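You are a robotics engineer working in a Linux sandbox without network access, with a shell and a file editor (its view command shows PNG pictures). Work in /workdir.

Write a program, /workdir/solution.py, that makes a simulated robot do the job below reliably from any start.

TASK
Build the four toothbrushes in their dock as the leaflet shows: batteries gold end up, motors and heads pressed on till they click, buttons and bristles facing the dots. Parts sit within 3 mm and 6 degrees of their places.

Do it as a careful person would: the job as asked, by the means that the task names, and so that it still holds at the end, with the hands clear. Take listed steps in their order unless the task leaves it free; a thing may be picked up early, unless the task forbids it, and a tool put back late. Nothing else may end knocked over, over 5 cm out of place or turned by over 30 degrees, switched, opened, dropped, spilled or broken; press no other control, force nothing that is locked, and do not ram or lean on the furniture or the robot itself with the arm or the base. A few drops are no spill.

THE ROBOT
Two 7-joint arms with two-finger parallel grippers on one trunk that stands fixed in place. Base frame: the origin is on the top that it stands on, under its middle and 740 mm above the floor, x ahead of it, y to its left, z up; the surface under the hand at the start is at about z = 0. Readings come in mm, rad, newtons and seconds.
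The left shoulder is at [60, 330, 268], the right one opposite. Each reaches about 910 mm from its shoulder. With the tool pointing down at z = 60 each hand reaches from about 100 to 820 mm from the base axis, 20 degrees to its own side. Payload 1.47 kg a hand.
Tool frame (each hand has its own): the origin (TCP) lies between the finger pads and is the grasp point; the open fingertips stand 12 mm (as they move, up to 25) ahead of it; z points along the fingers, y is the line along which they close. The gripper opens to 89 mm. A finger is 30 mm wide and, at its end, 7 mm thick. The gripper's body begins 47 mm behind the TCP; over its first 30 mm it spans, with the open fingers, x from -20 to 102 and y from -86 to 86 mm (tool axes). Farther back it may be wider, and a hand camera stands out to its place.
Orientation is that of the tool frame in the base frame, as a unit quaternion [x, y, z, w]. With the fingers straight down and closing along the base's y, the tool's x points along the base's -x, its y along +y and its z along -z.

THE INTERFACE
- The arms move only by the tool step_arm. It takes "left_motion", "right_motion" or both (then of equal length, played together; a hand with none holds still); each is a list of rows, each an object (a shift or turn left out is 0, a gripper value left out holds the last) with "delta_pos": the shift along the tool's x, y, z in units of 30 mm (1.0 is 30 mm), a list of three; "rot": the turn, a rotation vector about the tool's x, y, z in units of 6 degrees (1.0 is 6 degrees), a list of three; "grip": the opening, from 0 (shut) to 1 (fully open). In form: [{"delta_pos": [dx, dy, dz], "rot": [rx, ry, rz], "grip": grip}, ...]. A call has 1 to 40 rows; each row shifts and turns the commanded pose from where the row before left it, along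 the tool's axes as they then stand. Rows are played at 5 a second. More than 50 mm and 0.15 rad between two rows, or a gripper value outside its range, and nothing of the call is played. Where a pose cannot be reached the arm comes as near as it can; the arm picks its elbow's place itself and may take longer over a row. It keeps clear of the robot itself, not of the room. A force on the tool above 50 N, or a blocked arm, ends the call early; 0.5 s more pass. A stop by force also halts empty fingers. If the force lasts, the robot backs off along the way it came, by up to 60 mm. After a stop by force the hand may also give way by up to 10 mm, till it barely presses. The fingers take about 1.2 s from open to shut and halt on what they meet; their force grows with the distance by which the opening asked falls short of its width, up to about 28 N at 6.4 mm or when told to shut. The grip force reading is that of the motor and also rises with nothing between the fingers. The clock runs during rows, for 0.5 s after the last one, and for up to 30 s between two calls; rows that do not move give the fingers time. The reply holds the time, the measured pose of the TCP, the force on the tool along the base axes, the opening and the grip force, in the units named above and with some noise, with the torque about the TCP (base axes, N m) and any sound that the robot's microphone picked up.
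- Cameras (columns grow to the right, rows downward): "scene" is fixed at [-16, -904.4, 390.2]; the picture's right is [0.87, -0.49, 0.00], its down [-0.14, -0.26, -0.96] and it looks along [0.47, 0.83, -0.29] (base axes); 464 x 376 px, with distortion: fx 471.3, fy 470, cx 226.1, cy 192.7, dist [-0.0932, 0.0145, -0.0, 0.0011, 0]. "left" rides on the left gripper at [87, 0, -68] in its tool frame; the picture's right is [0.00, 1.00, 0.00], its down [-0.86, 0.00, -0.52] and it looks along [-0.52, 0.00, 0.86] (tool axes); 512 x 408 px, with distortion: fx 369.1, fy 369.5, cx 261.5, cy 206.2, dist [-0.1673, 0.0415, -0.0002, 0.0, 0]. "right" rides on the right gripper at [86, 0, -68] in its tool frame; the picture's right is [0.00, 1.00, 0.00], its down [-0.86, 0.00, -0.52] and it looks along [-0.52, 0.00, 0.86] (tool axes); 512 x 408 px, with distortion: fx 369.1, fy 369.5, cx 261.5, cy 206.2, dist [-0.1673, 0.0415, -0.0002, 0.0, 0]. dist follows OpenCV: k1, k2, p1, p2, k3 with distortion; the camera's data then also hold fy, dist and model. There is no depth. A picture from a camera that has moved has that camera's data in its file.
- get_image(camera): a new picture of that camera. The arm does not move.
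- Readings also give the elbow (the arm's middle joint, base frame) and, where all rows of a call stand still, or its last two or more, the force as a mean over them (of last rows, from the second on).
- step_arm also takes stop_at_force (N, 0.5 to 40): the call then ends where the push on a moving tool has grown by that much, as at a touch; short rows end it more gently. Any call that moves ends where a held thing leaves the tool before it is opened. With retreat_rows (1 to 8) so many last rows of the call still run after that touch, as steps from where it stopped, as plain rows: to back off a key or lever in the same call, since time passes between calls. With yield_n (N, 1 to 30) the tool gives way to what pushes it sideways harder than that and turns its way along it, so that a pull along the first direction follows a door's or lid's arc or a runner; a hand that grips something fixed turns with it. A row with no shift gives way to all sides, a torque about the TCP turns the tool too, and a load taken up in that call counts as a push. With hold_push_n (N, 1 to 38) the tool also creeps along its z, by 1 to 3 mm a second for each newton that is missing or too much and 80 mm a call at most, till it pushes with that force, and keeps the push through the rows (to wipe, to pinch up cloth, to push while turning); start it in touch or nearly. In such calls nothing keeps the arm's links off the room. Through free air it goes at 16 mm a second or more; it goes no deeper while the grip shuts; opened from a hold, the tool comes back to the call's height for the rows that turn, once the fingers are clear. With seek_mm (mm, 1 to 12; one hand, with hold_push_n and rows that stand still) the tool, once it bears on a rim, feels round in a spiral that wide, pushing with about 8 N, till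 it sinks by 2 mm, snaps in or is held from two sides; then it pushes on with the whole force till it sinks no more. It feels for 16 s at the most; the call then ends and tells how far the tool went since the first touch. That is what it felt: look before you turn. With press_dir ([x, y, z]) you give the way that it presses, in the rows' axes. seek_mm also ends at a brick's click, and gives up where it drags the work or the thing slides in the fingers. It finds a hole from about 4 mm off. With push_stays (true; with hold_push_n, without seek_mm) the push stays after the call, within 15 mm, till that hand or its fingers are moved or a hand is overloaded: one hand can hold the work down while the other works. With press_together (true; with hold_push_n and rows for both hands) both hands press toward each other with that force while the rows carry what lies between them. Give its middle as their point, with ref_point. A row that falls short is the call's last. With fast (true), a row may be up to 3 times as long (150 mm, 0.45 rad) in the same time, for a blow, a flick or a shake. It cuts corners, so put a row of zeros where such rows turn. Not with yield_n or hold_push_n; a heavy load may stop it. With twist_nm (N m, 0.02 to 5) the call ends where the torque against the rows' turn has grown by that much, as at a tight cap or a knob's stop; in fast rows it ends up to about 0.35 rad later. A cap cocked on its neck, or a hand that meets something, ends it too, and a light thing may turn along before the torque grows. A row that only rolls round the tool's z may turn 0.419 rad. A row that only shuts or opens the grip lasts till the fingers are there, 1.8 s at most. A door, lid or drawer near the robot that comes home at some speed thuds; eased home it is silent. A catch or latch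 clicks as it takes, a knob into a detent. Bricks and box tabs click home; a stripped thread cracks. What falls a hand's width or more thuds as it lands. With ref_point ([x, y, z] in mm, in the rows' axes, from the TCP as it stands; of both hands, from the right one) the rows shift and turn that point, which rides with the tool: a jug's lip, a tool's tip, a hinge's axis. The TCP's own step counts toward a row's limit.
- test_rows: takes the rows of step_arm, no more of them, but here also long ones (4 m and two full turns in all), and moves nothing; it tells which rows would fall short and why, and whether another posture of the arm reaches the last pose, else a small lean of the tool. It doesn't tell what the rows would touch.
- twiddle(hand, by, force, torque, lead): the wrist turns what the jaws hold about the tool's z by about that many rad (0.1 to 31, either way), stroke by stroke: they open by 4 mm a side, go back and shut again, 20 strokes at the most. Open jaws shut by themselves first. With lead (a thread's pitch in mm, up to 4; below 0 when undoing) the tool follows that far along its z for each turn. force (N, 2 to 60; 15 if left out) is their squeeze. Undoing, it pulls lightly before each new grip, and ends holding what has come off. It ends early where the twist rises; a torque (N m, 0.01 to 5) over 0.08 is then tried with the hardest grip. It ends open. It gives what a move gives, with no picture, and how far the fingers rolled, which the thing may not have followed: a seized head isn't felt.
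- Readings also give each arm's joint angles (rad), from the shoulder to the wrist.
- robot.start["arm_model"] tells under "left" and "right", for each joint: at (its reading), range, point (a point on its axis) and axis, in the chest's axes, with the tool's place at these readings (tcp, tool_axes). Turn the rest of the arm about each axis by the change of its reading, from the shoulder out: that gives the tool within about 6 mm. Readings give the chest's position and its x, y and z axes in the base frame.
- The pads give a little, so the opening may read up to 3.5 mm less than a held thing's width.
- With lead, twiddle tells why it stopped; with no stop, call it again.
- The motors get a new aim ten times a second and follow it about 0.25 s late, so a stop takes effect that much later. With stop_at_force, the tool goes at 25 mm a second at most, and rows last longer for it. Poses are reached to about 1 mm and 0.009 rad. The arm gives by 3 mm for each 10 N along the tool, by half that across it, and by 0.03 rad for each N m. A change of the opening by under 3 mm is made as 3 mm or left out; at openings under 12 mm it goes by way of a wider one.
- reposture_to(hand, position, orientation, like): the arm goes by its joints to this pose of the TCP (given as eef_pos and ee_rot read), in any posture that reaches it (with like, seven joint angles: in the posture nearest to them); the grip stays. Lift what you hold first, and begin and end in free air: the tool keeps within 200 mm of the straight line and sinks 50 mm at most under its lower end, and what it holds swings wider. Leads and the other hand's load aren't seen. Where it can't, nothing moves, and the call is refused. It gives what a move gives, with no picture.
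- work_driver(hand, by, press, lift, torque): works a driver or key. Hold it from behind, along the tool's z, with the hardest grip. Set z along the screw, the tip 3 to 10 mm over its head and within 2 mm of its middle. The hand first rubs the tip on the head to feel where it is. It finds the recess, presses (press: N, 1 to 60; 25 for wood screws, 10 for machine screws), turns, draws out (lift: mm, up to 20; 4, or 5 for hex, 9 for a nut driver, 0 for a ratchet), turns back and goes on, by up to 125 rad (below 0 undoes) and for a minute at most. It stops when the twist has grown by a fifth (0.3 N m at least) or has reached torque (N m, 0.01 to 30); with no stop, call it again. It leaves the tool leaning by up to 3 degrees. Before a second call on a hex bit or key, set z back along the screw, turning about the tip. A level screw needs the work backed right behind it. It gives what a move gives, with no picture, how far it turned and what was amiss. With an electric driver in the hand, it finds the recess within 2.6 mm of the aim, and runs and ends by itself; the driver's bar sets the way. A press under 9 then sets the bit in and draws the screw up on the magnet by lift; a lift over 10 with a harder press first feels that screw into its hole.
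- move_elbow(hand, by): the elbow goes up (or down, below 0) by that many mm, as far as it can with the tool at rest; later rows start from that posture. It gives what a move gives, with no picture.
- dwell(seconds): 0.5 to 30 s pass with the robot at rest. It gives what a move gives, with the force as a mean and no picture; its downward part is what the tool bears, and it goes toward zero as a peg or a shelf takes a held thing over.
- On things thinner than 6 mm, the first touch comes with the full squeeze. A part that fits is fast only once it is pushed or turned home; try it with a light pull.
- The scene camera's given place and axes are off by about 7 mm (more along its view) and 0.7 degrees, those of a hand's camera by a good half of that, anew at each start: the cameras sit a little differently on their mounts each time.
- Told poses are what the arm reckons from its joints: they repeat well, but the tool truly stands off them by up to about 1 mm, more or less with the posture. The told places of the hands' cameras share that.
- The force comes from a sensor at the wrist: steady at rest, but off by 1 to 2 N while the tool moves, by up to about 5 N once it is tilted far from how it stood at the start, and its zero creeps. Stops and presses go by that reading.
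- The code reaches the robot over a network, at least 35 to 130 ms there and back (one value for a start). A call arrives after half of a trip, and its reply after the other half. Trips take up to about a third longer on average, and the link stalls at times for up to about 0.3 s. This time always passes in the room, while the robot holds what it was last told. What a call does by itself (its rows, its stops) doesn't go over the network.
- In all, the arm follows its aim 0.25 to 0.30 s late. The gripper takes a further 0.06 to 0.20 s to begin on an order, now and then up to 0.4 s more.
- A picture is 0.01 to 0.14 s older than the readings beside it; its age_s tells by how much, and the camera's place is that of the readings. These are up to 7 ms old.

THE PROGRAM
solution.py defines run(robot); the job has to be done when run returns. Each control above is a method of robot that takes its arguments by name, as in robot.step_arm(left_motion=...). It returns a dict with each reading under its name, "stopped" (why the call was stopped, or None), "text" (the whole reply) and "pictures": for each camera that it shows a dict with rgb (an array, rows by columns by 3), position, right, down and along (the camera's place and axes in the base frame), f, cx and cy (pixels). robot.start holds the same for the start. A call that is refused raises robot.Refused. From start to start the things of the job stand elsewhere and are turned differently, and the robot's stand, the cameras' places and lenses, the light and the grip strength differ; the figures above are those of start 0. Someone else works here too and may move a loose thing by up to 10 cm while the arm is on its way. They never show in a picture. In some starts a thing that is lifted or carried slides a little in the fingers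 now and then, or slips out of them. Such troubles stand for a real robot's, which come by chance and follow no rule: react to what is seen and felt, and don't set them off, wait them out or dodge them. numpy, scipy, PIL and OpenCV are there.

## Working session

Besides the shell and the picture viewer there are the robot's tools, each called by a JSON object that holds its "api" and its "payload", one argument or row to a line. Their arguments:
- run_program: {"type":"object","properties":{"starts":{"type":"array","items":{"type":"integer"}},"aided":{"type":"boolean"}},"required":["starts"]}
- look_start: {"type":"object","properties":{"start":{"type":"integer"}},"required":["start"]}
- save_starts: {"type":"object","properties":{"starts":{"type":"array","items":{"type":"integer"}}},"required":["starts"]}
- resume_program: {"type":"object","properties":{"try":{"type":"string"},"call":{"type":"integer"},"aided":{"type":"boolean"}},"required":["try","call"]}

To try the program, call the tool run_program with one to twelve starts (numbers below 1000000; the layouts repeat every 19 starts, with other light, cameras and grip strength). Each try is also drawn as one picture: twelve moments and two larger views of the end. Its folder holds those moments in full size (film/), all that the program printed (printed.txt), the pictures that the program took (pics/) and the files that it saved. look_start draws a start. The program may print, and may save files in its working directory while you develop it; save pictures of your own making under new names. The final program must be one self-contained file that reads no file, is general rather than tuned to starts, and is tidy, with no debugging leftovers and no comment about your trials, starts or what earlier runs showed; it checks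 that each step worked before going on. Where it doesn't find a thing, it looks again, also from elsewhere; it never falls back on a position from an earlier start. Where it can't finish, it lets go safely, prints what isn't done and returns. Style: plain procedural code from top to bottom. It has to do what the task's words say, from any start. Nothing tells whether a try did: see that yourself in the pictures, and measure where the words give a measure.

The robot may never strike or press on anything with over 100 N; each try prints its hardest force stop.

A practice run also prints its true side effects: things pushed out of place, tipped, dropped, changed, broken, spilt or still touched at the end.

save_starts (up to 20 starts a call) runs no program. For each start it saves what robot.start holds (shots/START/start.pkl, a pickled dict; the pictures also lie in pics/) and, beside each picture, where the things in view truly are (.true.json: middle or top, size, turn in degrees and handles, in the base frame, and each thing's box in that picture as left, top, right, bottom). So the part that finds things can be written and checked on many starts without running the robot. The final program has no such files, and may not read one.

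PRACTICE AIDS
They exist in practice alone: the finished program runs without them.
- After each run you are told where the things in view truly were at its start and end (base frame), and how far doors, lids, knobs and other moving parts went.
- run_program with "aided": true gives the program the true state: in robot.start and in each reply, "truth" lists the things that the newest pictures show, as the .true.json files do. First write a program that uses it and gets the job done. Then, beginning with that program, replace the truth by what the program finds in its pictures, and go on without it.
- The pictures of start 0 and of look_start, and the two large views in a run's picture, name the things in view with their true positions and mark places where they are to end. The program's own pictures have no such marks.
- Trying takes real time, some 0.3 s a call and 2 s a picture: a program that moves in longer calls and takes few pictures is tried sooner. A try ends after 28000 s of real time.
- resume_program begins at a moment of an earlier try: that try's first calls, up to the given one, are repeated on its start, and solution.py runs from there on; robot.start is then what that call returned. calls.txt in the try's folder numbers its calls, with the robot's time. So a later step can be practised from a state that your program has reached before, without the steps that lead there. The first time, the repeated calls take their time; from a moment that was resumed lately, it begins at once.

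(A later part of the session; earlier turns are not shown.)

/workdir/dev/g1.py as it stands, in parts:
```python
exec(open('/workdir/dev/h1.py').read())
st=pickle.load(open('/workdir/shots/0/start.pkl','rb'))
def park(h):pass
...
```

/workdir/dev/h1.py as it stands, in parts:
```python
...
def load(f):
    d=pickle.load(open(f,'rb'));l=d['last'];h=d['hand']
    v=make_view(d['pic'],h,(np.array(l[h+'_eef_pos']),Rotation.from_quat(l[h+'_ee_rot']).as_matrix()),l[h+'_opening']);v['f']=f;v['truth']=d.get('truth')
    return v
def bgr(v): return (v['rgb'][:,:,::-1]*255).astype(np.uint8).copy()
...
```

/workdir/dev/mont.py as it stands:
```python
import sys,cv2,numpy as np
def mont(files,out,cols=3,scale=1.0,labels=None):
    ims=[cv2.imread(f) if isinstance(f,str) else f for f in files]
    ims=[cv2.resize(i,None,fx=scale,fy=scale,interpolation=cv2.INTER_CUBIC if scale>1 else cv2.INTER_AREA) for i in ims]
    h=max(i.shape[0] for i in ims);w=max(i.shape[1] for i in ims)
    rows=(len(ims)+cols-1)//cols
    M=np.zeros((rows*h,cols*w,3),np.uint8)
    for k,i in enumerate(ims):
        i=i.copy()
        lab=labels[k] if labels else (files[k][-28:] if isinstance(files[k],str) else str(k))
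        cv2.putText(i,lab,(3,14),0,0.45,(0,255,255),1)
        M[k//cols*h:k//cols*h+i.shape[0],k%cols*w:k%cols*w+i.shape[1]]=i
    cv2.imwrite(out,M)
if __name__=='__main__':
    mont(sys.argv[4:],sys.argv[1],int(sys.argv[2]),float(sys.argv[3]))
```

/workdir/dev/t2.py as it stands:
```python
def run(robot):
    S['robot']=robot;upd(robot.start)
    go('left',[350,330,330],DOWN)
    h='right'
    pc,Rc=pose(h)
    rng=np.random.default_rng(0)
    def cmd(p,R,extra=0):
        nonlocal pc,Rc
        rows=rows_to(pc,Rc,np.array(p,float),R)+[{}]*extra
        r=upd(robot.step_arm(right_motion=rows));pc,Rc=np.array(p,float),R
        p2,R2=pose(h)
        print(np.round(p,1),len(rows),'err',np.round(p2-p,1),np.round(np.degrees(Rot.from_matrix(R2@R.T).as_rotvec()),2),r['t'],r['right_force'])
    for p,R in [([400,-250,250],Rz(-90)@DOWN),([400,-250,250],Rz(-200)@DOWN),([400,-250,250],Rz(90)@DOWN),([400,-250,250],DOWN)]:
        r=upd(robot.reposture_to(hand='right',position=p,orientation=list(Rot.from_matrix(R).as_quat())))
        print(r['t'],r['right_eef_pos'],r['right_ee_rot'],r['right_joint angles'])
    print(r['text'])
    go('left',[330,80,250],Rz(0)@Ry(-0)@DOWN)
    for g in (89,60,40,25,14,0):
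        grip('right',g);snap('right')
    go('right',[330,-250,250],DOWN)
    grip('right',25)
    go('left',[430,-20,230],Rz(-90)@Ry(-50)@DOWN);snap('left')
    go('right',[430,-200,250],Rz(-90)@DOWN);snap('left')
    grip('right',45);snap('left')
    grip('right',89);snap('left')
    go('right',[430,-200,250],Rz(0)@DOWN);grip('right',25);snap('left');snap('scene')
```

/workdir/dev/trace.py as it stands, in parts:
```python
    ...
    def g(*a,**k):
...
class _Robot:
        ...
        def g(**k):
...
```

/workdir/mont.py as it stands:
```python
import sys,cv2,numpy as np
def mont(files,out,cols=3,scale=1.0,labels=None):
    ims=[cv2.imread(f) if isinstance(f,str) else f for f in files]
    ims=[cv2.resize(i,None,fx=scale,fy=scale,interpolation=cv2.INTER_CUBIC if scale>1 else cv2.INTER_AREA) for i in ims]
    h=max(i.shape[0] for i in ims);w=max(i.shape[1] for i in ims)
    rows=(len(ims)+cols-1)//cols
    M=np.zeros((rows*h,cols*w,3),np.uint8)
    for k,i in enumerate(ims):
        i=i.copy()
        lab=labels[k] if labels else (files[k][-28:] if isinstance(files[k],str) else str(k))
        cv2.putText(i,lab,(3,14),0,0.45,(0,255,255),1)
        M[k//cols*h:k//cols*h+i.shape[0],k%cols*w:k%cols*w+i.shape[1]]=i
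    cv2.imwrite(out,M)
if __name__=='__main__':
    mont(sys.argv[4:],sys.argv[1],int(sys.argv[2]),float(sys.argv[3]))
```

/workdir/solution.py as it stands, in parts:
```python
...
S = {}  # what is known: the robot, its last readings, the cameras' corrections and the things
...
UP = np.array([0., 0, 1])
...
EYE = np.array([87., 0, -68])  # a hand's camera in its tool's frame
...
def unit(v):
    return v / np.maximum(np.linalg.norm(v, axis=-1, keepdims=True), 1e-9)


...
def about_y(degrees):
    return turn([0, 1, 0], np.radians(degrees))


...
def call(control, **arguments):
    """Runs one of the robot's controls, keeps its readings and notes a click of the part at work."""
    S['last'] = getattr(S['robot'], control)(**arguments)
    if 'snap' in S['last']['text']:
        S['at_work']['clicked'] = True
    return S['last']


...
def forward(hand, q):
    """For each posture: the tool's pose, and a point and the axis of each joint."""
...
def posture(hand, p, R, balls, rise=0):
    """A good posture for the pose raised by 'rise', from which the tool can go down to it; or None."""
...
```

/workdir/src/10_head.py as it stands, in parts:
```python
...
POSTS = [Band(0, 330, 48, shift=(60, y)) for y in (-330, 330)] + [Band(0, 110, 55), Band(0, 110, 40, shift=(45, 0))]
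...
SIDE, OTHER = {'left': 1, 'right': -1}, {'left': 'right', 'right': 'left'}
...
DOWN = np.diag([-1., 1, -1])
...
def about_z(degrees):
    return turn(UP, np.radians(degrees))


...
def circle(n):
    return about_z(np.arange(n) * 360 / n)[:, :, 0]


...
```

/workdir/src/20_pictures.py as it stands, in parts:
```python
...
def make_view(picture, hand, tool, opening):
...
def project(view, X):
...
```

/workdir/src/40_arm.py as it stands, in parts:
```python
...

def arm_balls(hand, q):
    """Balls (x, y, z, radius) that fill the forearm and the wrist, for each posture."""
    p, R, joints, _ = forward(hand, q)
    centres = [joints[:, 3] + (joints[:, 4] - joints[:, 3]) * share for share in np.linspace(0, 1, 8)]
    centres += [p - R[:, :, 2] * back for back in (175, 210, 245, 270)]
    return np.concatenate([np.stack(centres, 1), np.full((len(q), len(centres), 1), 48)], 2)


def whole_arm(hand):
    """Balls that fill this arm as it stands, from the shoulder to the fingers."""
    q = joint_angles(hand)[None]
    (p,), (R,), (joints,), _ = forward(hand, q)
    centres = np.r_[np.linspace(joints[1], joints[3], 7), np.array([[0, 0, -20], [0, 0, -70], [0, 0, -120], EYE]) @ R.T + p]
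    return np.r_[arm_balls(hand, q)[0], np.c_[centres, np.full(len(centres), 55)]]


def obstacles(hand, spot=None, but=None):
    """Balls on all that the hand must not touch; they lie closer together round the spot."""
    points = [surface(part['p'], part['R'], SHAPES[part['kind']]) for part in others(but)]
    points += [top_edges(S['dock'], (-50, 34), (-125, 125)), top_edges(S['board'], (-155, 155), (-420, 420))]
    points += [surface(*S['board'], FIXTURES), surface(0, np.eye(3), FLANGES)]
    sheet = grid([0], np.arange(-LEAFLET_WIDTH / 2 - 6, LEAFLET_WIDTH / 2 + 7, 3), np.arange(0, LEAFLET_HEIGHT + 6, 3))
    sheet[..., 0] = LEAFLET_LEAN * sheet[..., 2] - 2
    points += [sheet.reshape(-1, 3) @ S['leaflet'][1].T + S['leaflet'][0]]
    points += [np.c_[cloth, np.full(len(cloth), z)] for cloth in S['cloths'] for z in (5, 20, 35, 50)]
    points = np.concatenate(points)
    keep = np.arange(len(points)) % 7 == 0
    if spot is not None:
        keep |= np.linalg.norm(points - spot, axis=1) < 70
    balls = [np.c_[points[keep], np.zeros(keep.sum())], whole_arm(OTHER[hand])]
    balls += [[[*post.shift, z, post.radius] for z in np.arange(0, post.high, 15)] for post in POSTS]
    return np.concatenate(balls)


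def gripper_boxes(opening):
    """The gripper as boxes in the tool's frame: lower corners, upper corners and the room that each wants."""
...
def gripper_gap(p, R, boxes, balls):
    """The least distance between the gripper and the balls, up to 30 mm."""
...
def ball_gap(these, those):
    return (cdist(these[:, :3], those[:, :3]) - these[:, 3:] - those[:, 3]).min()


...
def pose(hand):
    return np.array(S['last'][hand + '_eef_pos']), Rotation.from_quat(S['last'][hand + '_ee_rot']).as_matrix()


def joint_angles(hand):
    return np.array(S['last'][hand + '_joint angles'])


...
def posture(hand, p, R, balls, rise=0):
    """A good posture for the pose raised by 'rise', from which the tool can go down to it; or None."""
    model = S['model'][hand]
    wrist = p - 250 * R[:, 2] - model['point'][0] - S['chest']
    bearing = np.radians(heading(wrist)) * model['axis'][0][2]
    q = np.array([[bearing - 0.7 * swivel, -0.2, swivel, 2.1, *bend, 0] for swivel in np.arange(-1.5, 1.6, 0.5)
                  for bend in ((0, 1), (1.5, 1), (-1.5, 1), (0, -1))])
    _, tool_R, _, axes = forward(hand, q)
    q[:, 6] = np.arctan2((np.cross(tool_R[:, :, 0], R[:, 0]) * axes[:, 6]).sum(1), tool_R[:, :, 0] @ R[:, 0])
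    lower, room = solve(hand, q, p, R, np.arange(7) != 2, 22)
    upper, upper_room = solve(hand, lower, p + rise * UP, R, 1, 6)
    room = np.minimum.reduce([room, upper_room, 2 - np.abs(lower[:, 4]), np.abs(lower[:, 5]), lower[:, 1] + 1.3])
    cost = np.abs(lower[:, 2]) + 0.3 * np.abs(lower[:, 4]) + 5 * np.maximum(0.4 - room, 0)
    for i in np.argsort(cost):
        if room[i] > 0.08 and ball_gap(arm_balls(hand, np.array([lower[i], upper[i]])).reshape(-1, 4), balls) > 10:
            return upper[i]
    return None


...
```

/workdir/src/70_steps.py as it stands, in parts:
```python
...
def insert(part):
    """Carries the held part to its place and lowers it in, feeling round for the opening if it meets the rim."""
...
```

```bash
cd /workdir; grep -h "TEST" runs/021_*/log.txt | cut -c1-330 | sort -u -k3 | head -8; cat dev/e1.py | head -30; grep -E "\[(99[0-9]|100[0-9])\|" runs/021_start75/log.txt | cut -c1-120 | head -3;  grep -n "50\.\|stopped in" runs/021_start75/log.txt | grep -v "near the robot" | grep "stop " | cut -c1-250 | head
```

```text
[333|55]   TEST left hand would fall short: row 2 (row 2: the arm would meet the robot's body; short by 23.0 mm and 0.0 rad; another posture of the arm reaches the last pose)
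[1160|166]   TEST right hand would fall short: row 1, 2 (row 1: the arm would meet the robot's body; short by 20.0 mm and 0.0 rad; no clear posture reaches the last pose from here; it does with the tool turned by [-0.209, 0.14, 0.07] rad about the base axes)


def run(robot):
    S.update(robot=robot, last=robot.start, model=robot.start['arm_model'], chest=np.array(robot.start['chest position']),held=None,clicks=0)
    np.set_printoptions(precision=2,suppress=True,linewidth=200)
    L=open('log.txt','w')
    def go(q,like=True):
        q=np.array(q,float);p,R,_,_=forward('right',q[None]);a=joint_angles('right')
        try:
            call('reposture_to',hand='right',position=p[0].tolist(),orientation=Rotation.from_matrix(R[0]).as_quat().tolist(),**({'like':q.tolist()} if like else {}))
            print('ok ',q,'got',joint_angles('right'),p[0].round(),R[0][:,2],file=L,flush=True)
        except robot.Refused as e:print('REF',q,p[0].round(),R[0][:,2],file=L,flush=True)
    call('step_arm',left_motion=[{'delta_pos':[0.5,1.2,-0.5]}]*7)
    b=[0.4,-0.3,0.2,1.7]
    for w in ([0,1.2,-2],[0,0.6,-2],[0,0.2,-2],[0,0.0,-2],[0,-0.2,-2],[0,-0.6,-2],[0,0.6,-2],[1,0.6,-2],[1,0.2,-2],[1,0,-2],[1,-0.2,-2],[1,-0.6,-2],[1,0.6,-2],[1.6,0.6,-2],[1.6,0.2,-2],[1.6,0,-2],[1.6,-0.2,-2],[1.6,-0.6,-2],[2.2,-0.6,-2],[2.2,-0.2,-2],[2.2,0,-2],[2.2,0.3,-2],[1.2,0.3,-2],[1.2,-0.6,-2],[0.4,0.6,-2],[0,1.2,-2]):
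        go(b+w)
[998|115]     stop [44.9, 227.0, 259.4] [-0.7, -1.2, 0.5] stopped in row 1 (left hand): the arm was blocked (arm near th
[998|115]   REFUSED reposture_to it found no way there; nothing moved [2.1, -0.93, 0.55, 2.74, -0.23, 1.9, 2.27] [1.52, 
[999|115]     stop [44.8, 227.0, 259.4] [-0.8, -1.2, 0.5] stopped in row 1 (left hand): the arm was blocked (arm near th
```

```bash
cd /workdir; grep -E "stop \[" runs/021_start75/log.txt | grep -v "near the robot" | awk '{ if ($0 ~ /stopped/) print }' | cut -c1-250 | head -5; grep -E "stop \[" runs/021_start75/log.txt | python3 -c "
import sys,re
for l in sys.stdin:
    f=eval(re.findall(r'\[[^\]]*\]',l)[2])
    if sum(x*x for x in f)>15**2:print(l[:250].rstrip())
"; cat runs/021_start75/printed.txt | tail -3 | cut -c1-200; python3 -c "
import pickle,numpy as np
np.set_printoptions(precision=1,suppress=True,linewidth=150)
m=pickle.load(open('shots/0/start.pkl','rb'))['arm_model']['left']
for k in m:print(k,np.round(m[k],2).tolist())"
```

```text
[1757|182]     stop [-77.9, -295.5, 271.6] [1.2, -0.2, 0.8] stopped (right hand): the arm was blocked (hand on the robot's body); the commanded pose is now the measured one []
[1948|192]     stop [137.9, -196.3, 281.9] [1.7, 0.2, 1.8] stopped (right hand): the force on the tool passed its limit at 50 N (the readings are from after the stop) (hand on the robot's body); the commanded pose is now the measured one []
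Setback: the right arm was stopped on its way
Setback: there is no way to grip the green ring
Not done: green ring of brush 2, pink head of brush 2, gold battery of brush 3, orange motor of brush 3, purple ring of brush 3, orange head of brush 3, gold battery of brush 4, teal motor of brush 4,
at [0.69, -0.22, -0.24, 2.13, -0.05, 1.23, -2.66]
range [[-3.05, 3.05], [-2.02, 2.06], [-3.05, 3.05], [-0.05, 3.16], [-3.05, 3.05], [-1.66, 3.11], [-3.05, 3.05]]
point [[60.0, 330.0, 0.0], [60.0, 330.0, 0.0], [10.3, 371.1, 285.8], [56.5, 348.9, 297.1], [367.8, 192.2, 254.0], [367.8, 192.2, 254.0], [435.2, 157.2, 157.0]]
axis [[0.0, 0.0, -1.0], [0.64, 0.77, 0.0], [0.17, -0.14, -0.98], [0.44, 0.89, -0.05], [-0.84, 0.43, 0.34], [0.46, 0.89, 0.0], [0.0, -0.0, 1.0]]Traceback (most recent call last):
  File "<string>", line 5, in <module>
    for k in m:print(k,np.round(m[k],2).tolist())
                       ~~~~~~~~^^^^^^^^
    return _wrapfunc(a, 'round', decimals=decimals, out=out)
    return _wrapit(obj, method, *args, **kwds)
    result = getattr(arr, method)(*args, **kwds)
numpy._core._exceptions._UFuncOutputCastingError: Cannot cast ufunc 'multiply' output from dtype('float64') to dtype('bool') with casting rule 'same_kind'
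```

View /workdir/runs/021_start75/film.png

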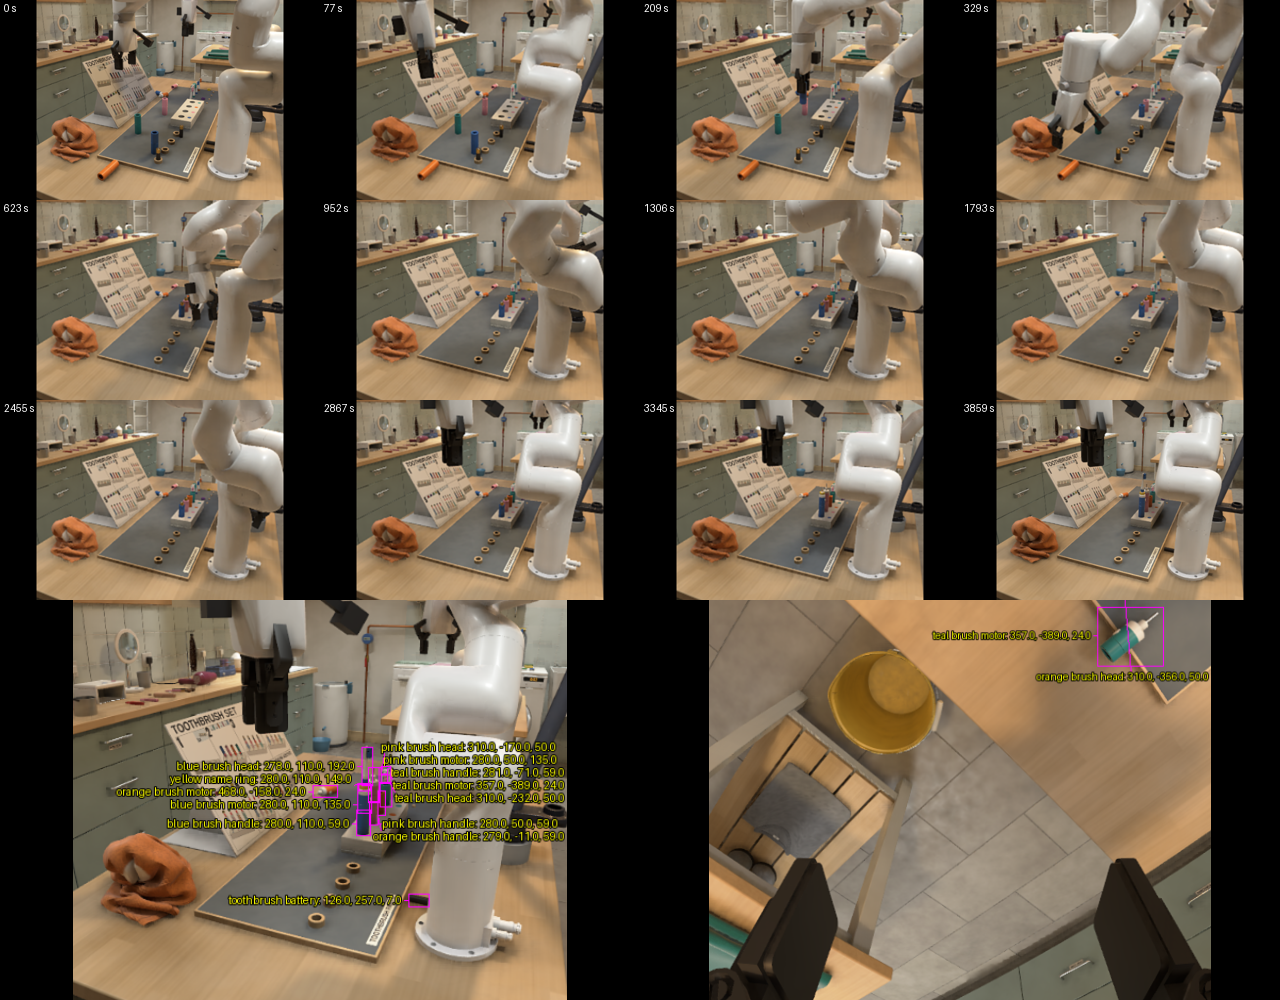

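```bash
cd /workdir; cat > dev/e2.py <<'E'


import pickle
def run(robot):
    S.update(robot=robot, last=robot.start, model=robot.start['arm_model'], chest=np.array(robot.start['chest position']),held=None,at_work={})
    def go(h,q):
        q=np.array(q,float);p,R,_,_=forward(h,q[None])
        call('reposture_to',hand=h,position=p[0].tolist(),orientation=Rotation.from_matrix(R[0]).as_quat().tolist(),like=q.tolist())
    eye,target=np.array([330.,-330,430]),np.array([150.,330,380])
    along=unit(target-eye);across=unit(np.cross(along,UP))
    R=np.stack([np.cross(across,along),across,along],1)@about_y(27)
    if R[2,0]<0:R=np.stack([np.cross(-across,along),-across,along],1)@about_y(27)
    call('reposture_to',hand='right',position=(eye-R@EYE).tolist(),orientation=Rotation.from_matrix(R).as_quat().tolist())
    out=[]
    for q in ([0,-0.2,0,2.0,0,1.3,0],[-1.57,-0.2,0,2.0,0,1.3,0],[-3.0,-0.2,0,2.0,0,1.3,0],[1.3,-0.9,0,2.5,0,1.5,0]):
        try:go('left',q)
        except robot.Refused as e:print('ref');continue
        call('dwell',seconds=0.5);r=robot.get_image(camera='right')
        out.append((r['pictures']['right'],{k:v for k,v in S['last'].items() if k!='pictures'}))
    pickle.dump(out,open('arm.pkl','wb'))
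E
cat src/[1-8]*.py dev/e2.py > solution.py
```

```text
(no output)
```

{"api": "run_program", "payload": {
  "starts": [0],
  "aided": true
}}

```text
start 0: the program crashed; ended at 0 s after 1 calls; force stops 0; side effects: none; picture: runs/022_start0/film.png
truly, at the start (base frame, mm): blue brush handle middle [473.0, 361.0, 51.0], turned 11.0 degrees; toothbrush battery middle [276.0, 158.0, 37.0], turned -45.0 degrees; yellow name ring middle [234.0, -310.0, 17.0], turned 172.0 degrees; pink brush handle middle [509.0, -49.0, 51.0], turned 148.0 degrees; toothbrush battery middle [313.0, 249.0, 37.0], turned -119.0 degrees; green name ring middle [305.0, -305.0, 17.0], turned 94.0 degrees; orange brush handle middle [368.0, 240.0, 51.0], turned 146.0 degrees; toothbrush battery middle [317.0, 284.0, 37.0], turned -90.0 degrees; purple name ring middle [211.0, -157.0, 17.0], turned 160.0 degrees; teal brush handle middle [353.0, 321.0, 51.0], turned -176.0 degrees; toothbrush battery middle [245.0, 164.0, 37.0], turned 81.0 degrees; red name ring middle [235.0, -234.0, 17.0], turned 25.0 degrees; blue brush motor middle [483.0, -279.0, 25.0], turned 50.0 degrees; blue brush head middle [360.0, -344.0, 50.0], turned -90.0 degrees; pink brush motor middle [434.0, -418.0, 25.0], turned 159.0 degrees; pink brush head middle [360.0, -220.0, 50.0], turned -90.0 degrees
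truly, at the end (base frame, mm): blue brush handle middle [473.0, 361.0, 51.0], turned 11.0 degrees; toothbrush battery middle [276.0, 158.0, 37.0], turned -45.0 degrees; yellow name ring middle [234.0, -310.0, 17.0], turned 172.0 degrees; pink brush handle middle [509.0, -49.0, 51.0], turned 148.0 degrees; toothbrush battery middle [313.0, 249.0, 37.0], turned -119.0 degrees; green name ring middle [305.0, -305.0, 17.0], turned 94.0 degrees; orange brush handle middle [368.0, 240.0, 51.0], turned 146.0 degrees; toothbrush battery middle [317.0, 284.0, 37.0], turned -90.0 degrees; purple name ring middle [211.0, -157.0, 17.0], turned 160.0 degrees; teal brush handle middle [353.0, 321.0, 51.0], turned -176.0 degrees; toothbrush battery middle [245.0, 164.0, 37.0], turned 81.0 degrees; red name ring middle [235.0, -234.0, 17.0], turned 25.0 degrees; blue brush motor middle [483.0, -279.0, 25.0], turned 50.0 degrees; blue brush head middle [360.0, -344.0, 50.0], turned -90.0 degrees; pink brush motor middle [434.0, -418.0, 25.0], turned 159.0 degrees; pink brush head middle [360.0, -220.0, 50.0], turned -90.0 degrees
Traceback (most recent call last):
  File "solution.py", line 1691, in run
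    call('reposture_to',hand='right',position=(eye-R@EYE).tolist(),orientation=Rotation.from_matrix(R).as_quat().tolist())
    ~~~~^^^^^^^^^^^^^^^^^^^^^^^^^^^^^^^^^^^^^^^^^^^^^^^^^^^^^^^^^^^^^^^^^^^^^^^^^^^^^^^^^^^^^^^^^^^^^^^^^^^^^^^^^^^^^^^^^^
  File "solution.py", line 883, in call
    S['last'] = getattr(S['robot'], control)(**arguments)
                ~~~~~~~~~~~~~~~~~~~~~~~~~~~~^^^^^^^^^^^^^
Refused: it found no way there; nothing moved
```

```bash
cd /workdir; export OMP_NUM_THREADS=1; python3 - <<'E'
s=open('dev/e2.py').read()
s=s.replace("if R[2,0]<0:","if R[2,0]>0:").replace("np.array([330.,-330,430]),np.array([150.,330,380])","np.array([330.,-200,330]),np.array([200.,330,400])")
s=s.replace("    call('reposture_to',hand='right',position=(eye-R@EYE).tolist(),orientation=Rotation.from_matrix(R).as_quat().tolist())\n","    go('right',posture('right',eye-R@EYE,R,np.array([[0,0,-500,0.]])))\n")
open('dev/e2.py','w').write(s)
exec(open('/workdir/dev/h1.py').read())
st=pickle.load(open('/workdir/shots/0/start.pkl','rb'));S.update(model=st['arm_model'],chest=np.array(st['chest position']))
eye,target=np.array([330.,-200,330]),np.array([200.,330,400])
along=unit(target-eye);across=unit(np.cross(along,UP))
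for a in(across,-across):
    R=np.stack([np.cross(a,along),a,along],1)@about_y(27);print(R[2],posture('right',eye-R@EYE,R,np.array([[0,0,-500,0.]])))
E
cat src/[1-8]*.py dev/e2.py > solution.py
```

```text
[0.83 0.   0.56] [-0.04  0.28 -0.    2.63  1.45  2.21 -2.87]
[-0.94  0.   -0.34] [-0.05 -0.57  0.    2.49  1.15  1.71  1.15]
```

{"api": "run_program", "payload": {
  "starts": [0],
  "aided": true
}}

```text
start 0: the program ran to its end; ended at 24 s after 13 calls; force stops 0; side effects: none; picture: runs/023_start0/film.png
truly, at the start (base frame, mm): blue brush handle middle [473.0, 361.0, 51.0], turned 11.0 degrees; toothbrush battery middle [276.0, 158.0, 37.0], turned -45.0 degrees; yellow name ring middle [234.0, -310.0, 17.0], turned 172.0 degrees; pink brush handle middle [509.0, -49.0, 51.0], turned 148.0 degrees; toothbrush battery middle [313.0, 249.0, 37.0], turned -119.0 degrees; green name ring middle [305.0, -305.0, 17.0], turned 94.0 degrees; orange brush handle middle [368.0, 240.0, 51.0], turned 146.0 degrees; toothbrush battery middle [317.0, 284.0, 37.0], turned -90.0 degrees; purple name ring middle [211.0, -157.0, 17.0], turned 160.0 degrees; teal brush handle middle [353.0, 321.0, 51.0], turned -176.0 degrees; toothbrush battery middle [245.0, 164.0, 37.0], turned 81.0 degrees; red name ring middle [235.0, -234.0, 17.0], turned 25.0 degrees; blue brush motor middle [483.0, -279.0, 25.0], turned 50.0 degrees; blue brush head middle [360.0, -344.0, 50.0], turned -90.0 degrees; pink brush motor middle [434.0, -418.0, 25.0], turned 159.0 degrees; pink brush head middle [360.0, -220.0, 50.0], turned -90.0 degrees
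truly, at the end (base frame, mm): blue brush handle middle [473.0, 361.0, 51.0], turned 11.0 degrees; toothbrush battery middle [276.0, 158.0, 37.0], turned -45.0 degrees; yellow name ring middle [234.0, -310.0, 17.0], turned 172.0 degrees; pink brush handle middle [509.0, -49.0, 51.0], turned 148.0 degrees; toothbrush battery middle [313.0, 249.0, 37.0], turned -119.0 degrees; green name ring middle [305.0, -305.0, 17.0], turned 94.0 degrees; orange brush handle middle [368.0, 240.0, 51.0], turned 146.0 degrees; toothbrush battery middle [317.0, 284.0, 37.0], turned -90.0 degrees; purple name ring middle [211.0, -157.0, 17.0], turned 160.0 degrees; teal brush handle middle [353.0, 321.0, 51.0], turned -176.0 degrees; toothbrush battery middle [245.0, 164.0, 37.0], turned 81.0 degrees; red name ring middle [235.0, -234.0, 17.0], turned 25.0 degrees; blue brush motor middle [483.0, -279.0, 25.0], turned 50.0 degrees; blue brush head middle [360.0, -344.0, 50.0], turned -90.0 degrees; pink brush motor middle [434.0, -418.0, 25.0], turned 159.0 degrees; pink brush head middle [360.0, -220.0, 50.0], turned -90.0 degrees
```

```bash
cd /workdir; export OMP_NUM_THREADS=1; cat > dev/q12.py <<'E'
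exec(open('/workdir/dev/h1.py').read())
st=pickle.load(open('/workdir/shots/0/start.pkl','rb'));S.update(model=st['arm_model'],chest=np.array(st['chest position']),mount={'left':np.zeros(6),'right':np.zeros(6)})
ims=[]
for pic,l in pickle.load(open(sorted(glob.glob('runs/*/arm.pkl'))[-1],'rb')):
    S['last']=l;v=make_view(pic,'right',pose('right'),89);im=cv2.resize(bgr(v),None,fx=1.25,fy=1.25)
    for b in whole_arm('left'):
        u=project(v,b[:3]);r=np.linalg.norm(project(v,b[:3]+b[3]*unit(np.cross(b[:3]-v['p'],UP)))-u)
        cv2.circle(im,tuple((u*1.25).astype(int).tolist()),int(r*1.25),(0,160,0),1)
    ims.append(im)
mont(ims,'v/a.png',2,1,['']*len(ims))
E
python3 dev/q12.py
```

```text
(no output)
```

View /workdir/v/a.png

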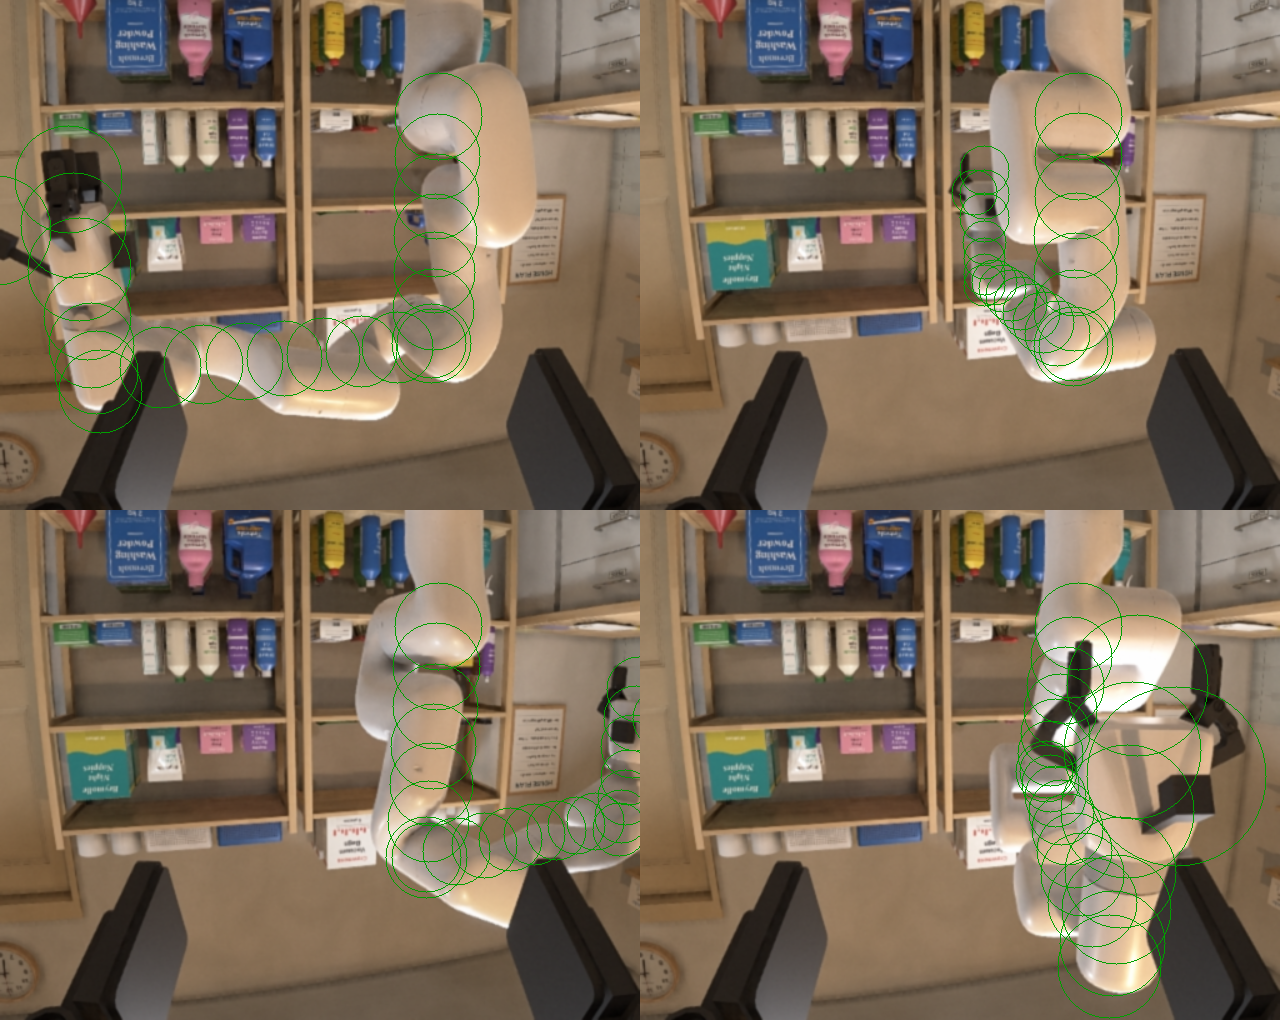

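```bash
cd /workdir; export OMP_NUM_THREADS=1; python3 - <<'E'
s=open('src/40_arm.py').read()
a=s.index('def arm_balls');b=s.index('def obstacles')
s=s[:a]+'''def arm_balls(hand, q):
    """Balls (x, y, z, radius) for each posture: those that fill the upper arm, the elbow and the wrist."""
    p, R, joints, axes = (one.swapaxes(0, 1) if one.shape[1] == 7 else one for one in forward(hand, q))
    upper_arm = [joints[1] - side * axes[1] - far * axes[2] for side, far in
                 ((0, 0), (35, 0), (68, 0), (68, 40), (68, 80), (68, 118), (35, 118), (0, 118), (0, 160), (0, 200), (0, 245))]
    elbow = list(np.linspace(joints[3] + 65 * axes[3], joints[4] + 260 * axes[4], 4)) + [joints[3]]
    elbow += [joints[4] + back * axes[4] for back in (170, 215)]
    wrist = [joints[4] + back * axes[4] + side * axes[5] for back, side in ((125, 0), (100, 40), (50, 45), (0, 45), (0, 0))]
    wrist += [p - R[:, :, 2] * back for back in (175, 210, 245, 270)]
    return [np.insert(np.stack(centres, 1), 3, 46, axis=2) for centres in (upper_arm, elbow, wrist)]


def whole_arm(hand):
    """Balls that fill this arm as it stands, from the shoulder to the fingers."""
    p, R = pose(hand)
    gripper = np.c_[np.array([[0, 0, -20], [0, 0, -70], [0, 0, -120], EYE]) @ R.T + p, np.full(4, 55)]
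    return np.concatenate([balls[0] for balls in arm_balls(hand, joint_angles(hand)[None])] + [gripper])


'''+s[b:]
open('src/40_arm.py','w').write(s)
E
cat > dev/c5.py <<'E'
exec(open('/workdir/dev/h1.py').read())
import re
st=pickle.load(open('/workdir/shots/0/start.pkl','rb'));S.update(model=st['arm_model'],chest=np.array(st['chest position']))
post=np.array([[*b.shift,z,b.radius] for b in POSTS for z in np.arange(0,min(b.high,290),15)])
def gaps(h,q,l):
    S['last']=l;u,e,w=(x[0] for x in arm_balls(h,q[None]));(p,),(R,),_,_=forward(h,q[None]);bx=gripper_boxes(l[h+'_opening']);o=whole_arm(OTHER[h])
    return np.array([gripper_gap(p,R,bx,u),gripper_gap(p,R,bx,post),min(ball_gap(w,u),99),min(ball_gap(w,post),99),gripper_gap(p,R,bx,o),min(ball_gap(np.r_[w,e],o),99)]).round().astype(int)
seen=set();A=[]
for r in sorted(glob.glob('runs/021_*')):
    for l in open(r+'/log.txt'):
        if 'REFUSED' in l:
            n=int(re.match(r'\[\d+\|(\d+)',l)[1]);a,b,p0,p1=[np.array(eval(x)) for x in re.findall(r'\[[^\]]*\]',l)[1:5]]
            h=min(SIDE,key=lambda h:np.linalg.norm(forward(h,b[None])[0][0]-p1))
            k=(h,*(b*3).round()[:6])
            if k in seen:continue
            seen.add(k);last=dict(pickle.load(open(f'{r}/{n:03d}.pkl','rb'))['last'])
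            last[OTHER[h]+'_joint angles']=posture(OTHER[h],np.array([260.,560*SIDE[OTHER[h]],380]),about_z(45*SIDE[OTHER[h]])@DOWN,np.array([[0,0,-500,0.]])) if 0 else {'left':[-0.85,-0.5,0,2.3,0,1.3,-2.6],'right':[0.85,-0.5,0,2.3,0,1.3,2.6]}[OTHER[h]]
            last[OTHER[h]+'_eef_pos']=[260,560*SIDE[OTHER[h]],380]
            print(r[-2:],n,h[0],p1.round().astype(int),'goal',gaps(h,b,last),'from',gaps(h,a,last))
    for f in sorted(glob.glob(r+'/*.pkl'))[20:]:
        d=pickle.load(open(f,'rb'));g=gaps(d['hand'],np.array(d['last'][d['hand']+'_joint angles']),d['last']);A.append(g)
A=np.array(A);print('accepted, least:');print(np.sort(A,0)[:60:6].T)
E
python3 dev/c5.py
```

```text
58 17 r [299 169 205] goal [ 30  30  99  88  30 -47] from [30 30 99 99 30 85]
58 135 r [312 100 240] goal [30 30 99 99 30 21] from [30 30 99 99 30 99]
58 175 l [ 190 -279  135] goal [ 30  30  99  90 -13  -7] from [ 30  30  99  99  30 -32]
61 44 l [ 294 -159  205] goal [ 30  30  99  99  30 -34] from [ 30  30  99  99  30 -60]
61 51 l [ 285 -183  205] goal [ 30  30  99  99  30 -13] from [ 30  30  99  99  30 -59]
61 51 l [ 275 -251  191] goal [ 30  30  99  80  -9 -35] from [ 30  30  99  99   8 -41]
61 79 l [ 299 -236  213] goal [ 30  30  99  99  23 -42] from [ 30  30  99  99  30 -32]
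61 116 r [ 482 -138  239] goal [30 30 99 99 30 99] from [30 30 99 99 30 99]
61 116 r [416 -87 245] goal [30 30 99 99 30 99] from [30 30 99 99 30 99]
61 128 r [ 471 -164  313] goal [30 30 99 99 30 99] from [30 30 99 99 30 99]
62 5 l [244 -74 205] goal [ 30  30  99  99  30 -36] from [ 30  30  99  99  30 -36]
62 41 l [489  75 274] goal [30 30 99 99 30 39] from [30 30 99 99 30 99]
62 174 r [455  70 171] goal [30 30 99 99 30 99] from [30 30 99 99 30 99]
62 174 r [388 135 184] goal [30 30 99 99 30 99] from [30 30 99 99 30 99]
62 216 l [ 106 -219  135] goal [ 30  23  99  73 -26  31] from [ 30  30  99  99  30 -69]
62 220 r [369  66 380] goal [30 30 99 99 30 99] from [30 30 99 99 30 99]
62 235 r [  66 -233  240] goal [ 7 30 99 99 30 57] from [30 30 99 99 30 99]
62 241 r [  46 -230  321] goal [30 27 99 99 30 69] from [14 30 99 99 30 32]
62 241 r [  67 -238  170] goal [-40  27  69  87  30  99] from [28 30 99 99 30 99]
63 138 l [181 227 135] goal [-12  24  51  63  30  99] from [30 30 99 99 30 99]
63 143 l [183 227 170] goal [30 30 70 88 30 99] from [-1 30 77 95 30 99]
63 304 r [295 110 287] goal [30 30 99 99 30 85] from [30 30 99 99 30 99]
67 16 r [248  19 205] goal [30 30 99 98 30 12] from [30 30 99 99 30 99]
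67 48 l [ 245 -111  205] goal [30 30 99 99 30  2] from [ 30  30  99  99  30 -58]
67 155 r [ 130 -442  135] goal [-50  30  51  85  30  99] from [-19  30  99  99  30  99]
67 175 r [ 131 -396  135] goal [-48  30  13  85  30  99] from [30 30 99 99 30 99]
67 178 r [ 127 -403  169] goal [-47  24  51  88  30  99] from [-33  28  76  95  30  99]
67 178 r [ 133 -396  135] goal [-48  22  12  83  30  99] from [-33  29  72  93  30  99]
71 199 r [204 118 245] goal [30 30 99 99 30 99] from [30 30 99 53 30 99]
73 130 r [536 -68 359] goal [30 30 99 99 30 99] from [30 30 99 99 30 99]
73 154 r [394  71 383] goal [30 30 99 99 30 99] from [30 30 99 99 30 99]
73 154 r [330  -9 234] goal [30 30 99 99 30 99] from [30 30 99 99 30 99]
75 81 l [130 204 170] goal [-47  27  17  74  30  99] from [30 30 92 99 30 99]
75 90 l [100 204 264] goal [ 6 30 99 99 30 42] from [30 24 99 99 30 99]
75 90 l [ 88 207 229] goal [-28  30  99  99  30  99] from [30 30 99 99 30 43]
75 96 r [134 256 135] goal [ 30  21  99  48 -32  -4] from [30 30 99 99 30 99]
75 112 l [ 73 220 240] goal [ 4 30 99 99 30 99] from [29 30 99 99 30 99]
75 115 l [ 33 242 306] goal [29 27 99 99 30 99] from [-12 -12  91  99  30  99]
75 115 l [125 209 345] goal [30 30 99 99 30 99] from [-12 -12  91  99  30  99]
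75 121 l [ 65 249 228] goal [ -8 -10  78  99  30  99] from [-12 -11  91  99  30  99]
75 121 l [124 209 345] goal [30 30 99 99 30 99] from [-12 -11  91  99  30  99]
75 137 l [ 86 207 232] goal [-29  30  99  99  30  99] from [30 30 99 99 30 42]
75 151 r [ 591 -192  333] goal [30 30 99 99 30 99] from [30 30 99 99 30 99]
75 151 r [ 554 -142  340] goal [30 30 99 99 30 99] from [30 30 99 99 30 99]
75 182 r [ -25 -206  260] goal [27 30 99 99 30 99] from [30 30 99 99 30 99]
75 182 r [ -38 -405  319] goal [ 9 30 96 99 30 99] from [-13  30  97  99  30  -5]
accepted, least:
[[-51 -51 -51 -48 -46 -46 -46 -40 -37 -35]
 [  7  23  24  25  25  27  27  28  28  28]
 [  8  12  22  25  26  27  28  30  38  39]
 [ 25  31  31  32  33  34  35  37  41  42]
 [ 30  30  30  30  30  30  30  30  30  30]
 [-28  11  20  28  30  36  42  48  54  59]]
```

```bash
cd /workdir; export OMP_NUM_THREADS=1; cat > /tmp/c.py <<'E'
src=open('/workdir/dev/c5.py').read();exec(src[:src.index('seen=set()')])
seen=set()
for r in sorted(glob.glob('runs/021_*')):
    for f in sorted(glob.glob(r+'/*.pkl'))[20:]:
        d=pickle.load(open(f,'rb'));h=d['hand'];q=np.array(d['last'][h+'_joint angles']);g=gaps(h,q,d['last'])
        k=(h,*(q*1.5).round()[:6])
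        if g.min()<0 and k not in seen:
            seen.add(k);u=arm_balls(h,q[None])[0][0];(p,),(R,),_,_=forward(h,q[None]);bx=gripper_boxes(d['last'][h+'_opening'])
            G=np.array([[gripper_gap(p,R,[b[i:i+1] for b in bx],u[j:j+1]) for j in range(len(u))] for i in range(len(bx[0]))])
            print(f[-10:-4],h[0],q,p.round(),g,np.unravel_index(G.argmin(),G.shape)[0],np.unravel_index(G.argmin(),G.shape)[1],'nocam %.0f'%G[:-1].min())
print(d['last']['left_joint angles'],d['last']['right_joint angles'])
for h in SIDE:print(posture(h,np.array([260.,560*SIDE[h],380]),about_z(45*SIDE[h])@DOWN,np.array([[0,0,-500,0.]])), S['model'][h]['axis'][1],S['model'][h]['axis'][0],S['model'][h]['at'][0])
E
sed -i 's/ball_gap(arm_balls(hand, np.array(\[lower\[i\], upper\[i\]\])).reshape(-1, 4), balls) > 10/ball_gap(np.concatenate(arm_balls(hand, np.array([lower[i], upper[i]]))[1:], 1).reshape(-1, 4), balls) > 10/' src/40_arm.py; python3 /tmp/c.py
```

```text
58/173 r [ 1.46 -0.9  -0.47  3.   -0.62  1.38 -1.87] [ 195. -234.  116.] [-46  30  25  57  30  99] 11 6 nocam -33
58/176 r [ 0.62 -0.47 -0.46  2.91 -0.08  1.17 -2.83] [ 195. -280.   81.] [-18  25  81  99  30  99] 0 10 nocam -18
58/192 r [ 1.28 -0.68  0.    2.94 -0.41  1.1  -2.33] [ 188. -156.  127.] [-13  30  96  86  30  99] 11 7 nocam 24
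58/194 r [-0.02 -1.06  0.49  3.01  0.66  1.29  1.03] [ 217. -205.  136.] [-19  30  62  74  30  99] 11 9 nocam 8
58/199 r [ 1.44 -0.94 -0.47  3.   -0.67  1.04 -1.65] [ 213. -144.  136.] [-22  30  61  56  30  99] 11 9 nocam 2
61/052 r [ 0.95 -0.74  0.01  2.96 -0.68  0.95 -2.38] [ 285. -183.  154.] [-1 30 78 68 30 99] 11 8 nocam 30
61/066 l [ 1.13 -0.01  0.09  2.17 -0.51  0.9  -1.62] [294. -99. 213.] [30 30 99 99 30 -4] 0 0 nocam 30
61/132 r [ 0.62 -1.18  0.    2.97 -0.28  1.02 -2.4 ] [ 294. -221.  227.] [-14  30  92  76  30  99] 11 8 nocam 14
61/146 r [-0.77 -0.69  0.03  2.98  0.54  0.88  2.74] [ 288. -446.  126.] [-1 30 96 86 30 99] 11 8 nocam 30
61/154 r [-0.3  -0.91  0.    2.99  0.15  1.22  0.68] [ 237. -353.  137.] [-37  30  65  80  30  99] 0 9 nocam -37
61/155 r [-0.47 -0.69  0.47  2.98  0.3   1.09  2.83] [ 234. -345.   91.] [-34  30  82  86  30  99] 11 7 nocam -13
61/161 r [-0.31 -0.79  0.01  3.01  0.47  1.03 -0.24] [ 282. -320.  126.] [-13  30  76  74  30  99] 2 10 nocam -13
62/215 r [ 1.73 -0.76  0.03  2.88 -0.05  1.41 -1.57] [  47. -184.  148.] [-36  28  91  99  30  99] 4 8 nocam -36
62/216 r [ 0.74 -0.94 -0.01  2.96  0.15  1.49 -1.05] [ 123. -223.  149.] [-46  30  49  87  30  99] 0 9 nocam -46
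62/217 r [-0.67 -0.7   0.02  2.95  0.45  1.06  2.41] [ 272. -397.  127.] [-15  30  99  93  30  99] 11 8 nocam 24
62/220 r [ 1.11 -0.81 -0.88  2.92  2.18 -0.76  0.79] [ 270. -351.   92.] [-6 30  8 67 30 99] 9 4 nocam -6
62/227 r [ 1.58 -0.88 -0.79  3.03 -0.73  0.97 -1.66] [ 184. -148.   88.] [-30  30  30  48  30  99] 11 9 nocam -5
62/233 r [ 1.14 -0.27  0.43  2.86  0.07  1.31  3.04] [  66. -232.   79.] [-25  11  99  25  30  99] 4 9 nocam -25
62/254 r [ 0.46 -0.91 -0.01  2.97 -0.13  0.89 -2.62] [ 303. -232.  169.] [-4 30 98 85 30 99] 11 8 nocam 29
63/274 r [ 0.41 -0.63 -0.49  2.99 -0.41  0.76 -2.84] [ 305. -325.   90.] [-3 30 70 73 30 99] 11 5 nocam 30
63/275 r [-0.69 -0.93  0.5   3.02  0.63  0.88  2.42] [ 312. -392.  136.] [-20  30  83  72  30  99] 11 8 nocam 30
63/282 r [ 2.19 -0.9  -0.45  3.02 -0.72  1.3  -2.13] [ 100. -145.  115.] [-51  26  28  48  30  99] 11 6 nocam -13
67/143 r [ 1.03 -1.14 -0.01  2.93 -0.4   1.16 -1.99] [ 245. -170.  227.] [-5 30 98 83 30 99] 11 8 nocam 14
67/150 r [ 0.31 -1.09 -0.5   3.   -0.63  1.36 -0.76] [ 231. -403.  136.] [-48  30  24  54  30  99] 7 5 nocam -48
67/151 r [-0.59 -0.77  0.    2.92  0.1   1.18  0.42] [ 231. -420.  136.] [-24  30  97  99  30  99] 0 9 nocam -24
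67/156 r [-1.64 -0.92  0.3   3.03  0.41  1.41  1.69] [ 130. -441.  116.] [-51  30  35  69  30  99] 11 8 nocam -14
67/157 r [ 0.29 -0.95 -0.51  3.   -0.52  1.46 -1.52] [ 177. -396.  115.] [-51  30  12  59  30  99] 11 8 nocam -48
67/158 r [-1.27 -0.92 -0.17  3.05  0.02  1.37 -1.02] [ 107. -436.  116.] [-48  25  24  63  30  99] 7 8 nocam -48
67/160 r [ 1.5  -0.8   0.05  2.97  0.14  1.16  0.41] [  44. -148.  124.] [-40  30  77  85  30  99] 0 9 nocam -40
67/161 r [ 1.08 -0.67  0.06  2.95  0.39  1.13  2.14] [  80. -133.  115.] [-15  30  92  94  30  99] 11 8 nocam 18
67/162 r [ 1.29 -0.76  0.21  3.1   0.41  1.   -2.5 ] [  41. -156.   79.] [-42  30  40  51  30  99] 7 9 nocam -42
67/176 r [-1.78 -0.95  0.45  3.02  0.5   1.46  1.59] [ 130. -442.  116.] [-51  30  39  72  30  99] 11 8 nocam -1
67/186 r [ 0.3  -0.94 -0.51  3.   -0.52  1.46 -1.52] [ 177. -395.  116.] [-51  30  14  61  30  99] 11 8 nocam -48
67/191 r [-0.33 -0.99  0.01  3.    0.1   0.93  2.77] [ 301. -395.  169.] [-21  30  88  74  30  99] 11 8 nocam 14
67/209 r [-0.49 -1.16  0.5   3.    0.57  1.09  2.69] [ 302. -332.  169.] [-14  30  78  75  30  99] 11 7 nocam -4
71/185 r [ 0.5  -0.86 -0.81  3.01 -0.74  0.95 -1.97] [ 284. -362.   88.] [-20  30  32  52  30  99] 11 9 nocam 7
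71/189 r [-0.73 -0.88  0.49  3.    0.61  0.85  2.39] [ 315. -405.  136.] [-10  30  89  78  30  99] 11 9 nocam 30
71/198 r [ 0.13 -0.75  0.04  2.99  0.44  1.11  2.34] [ 236. -225.  121.] [-31  30  79  82  30  99] 11 7 nocam 5
71/203 r [ 1.18 -0.78  0.01  2.99 -0.26  0.89 -1.62] [ 185. -123.  130.] [-1 30 86 76 30 99] 4 10 nocam -1
71/205 r [ 0.49 -0.68  0.01  2.98  0.51  0.93  2.62] [ 230. -156.  121.] [-13  30  96  86  30  99] 11 8 nocam 30
73/142 r [ 0.59 -1.07 -0.46  3.01 -0.36  1.38  0.31] [ 206. -306.  131.] [-48  30  19  61  30  99] 7 9 nocam -48
73/147 r [ 0.53 -0.93 -0.69  3.06 -0.91  1.13  2.17] [ 264. -386.   91.] [-14  30  16  32  30  99] 3 5 nocam -14
73/153 r [ 0.79 -0.74  0.05  3.    0.45  1.09  2.33] [ 132. -140.  115.] [-36  30  74  77  30  99] 11 8 nocam 4
73/167 r [ 0.19 -0.66  0.01  3.02 -0.02  1.17 -0.05] [ 194. -308.   86.] [-35  30  57  75  30  99] 4 9 nocam -35
75/195 r [-0.31 -1.14  0.51  3.    0.54  1.07  2.89] [ 302. -296.  170.] [-7 30 81 77 30 99] 7 10 nocam -7
[-1.604, -0.672, 0.475, 2.107, 0.291, 1.648, 2.728] [1.059, 0.15, -0.058, 1.735, 0.096, 1.316, -2.171]
[-1.65 -0.69  0.5   2.1   0.31  1.66  2.71] [0.6377, 0.7703, 0.0] [0.0, 0.0, -1.0] 0.6915
[-1.65 -0.69  0.5   2.1   0.31  1.66  2.71] [-0.8409, 0.5411, 0.0] [0.0, 0.0, 1.0] 0.99903
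```

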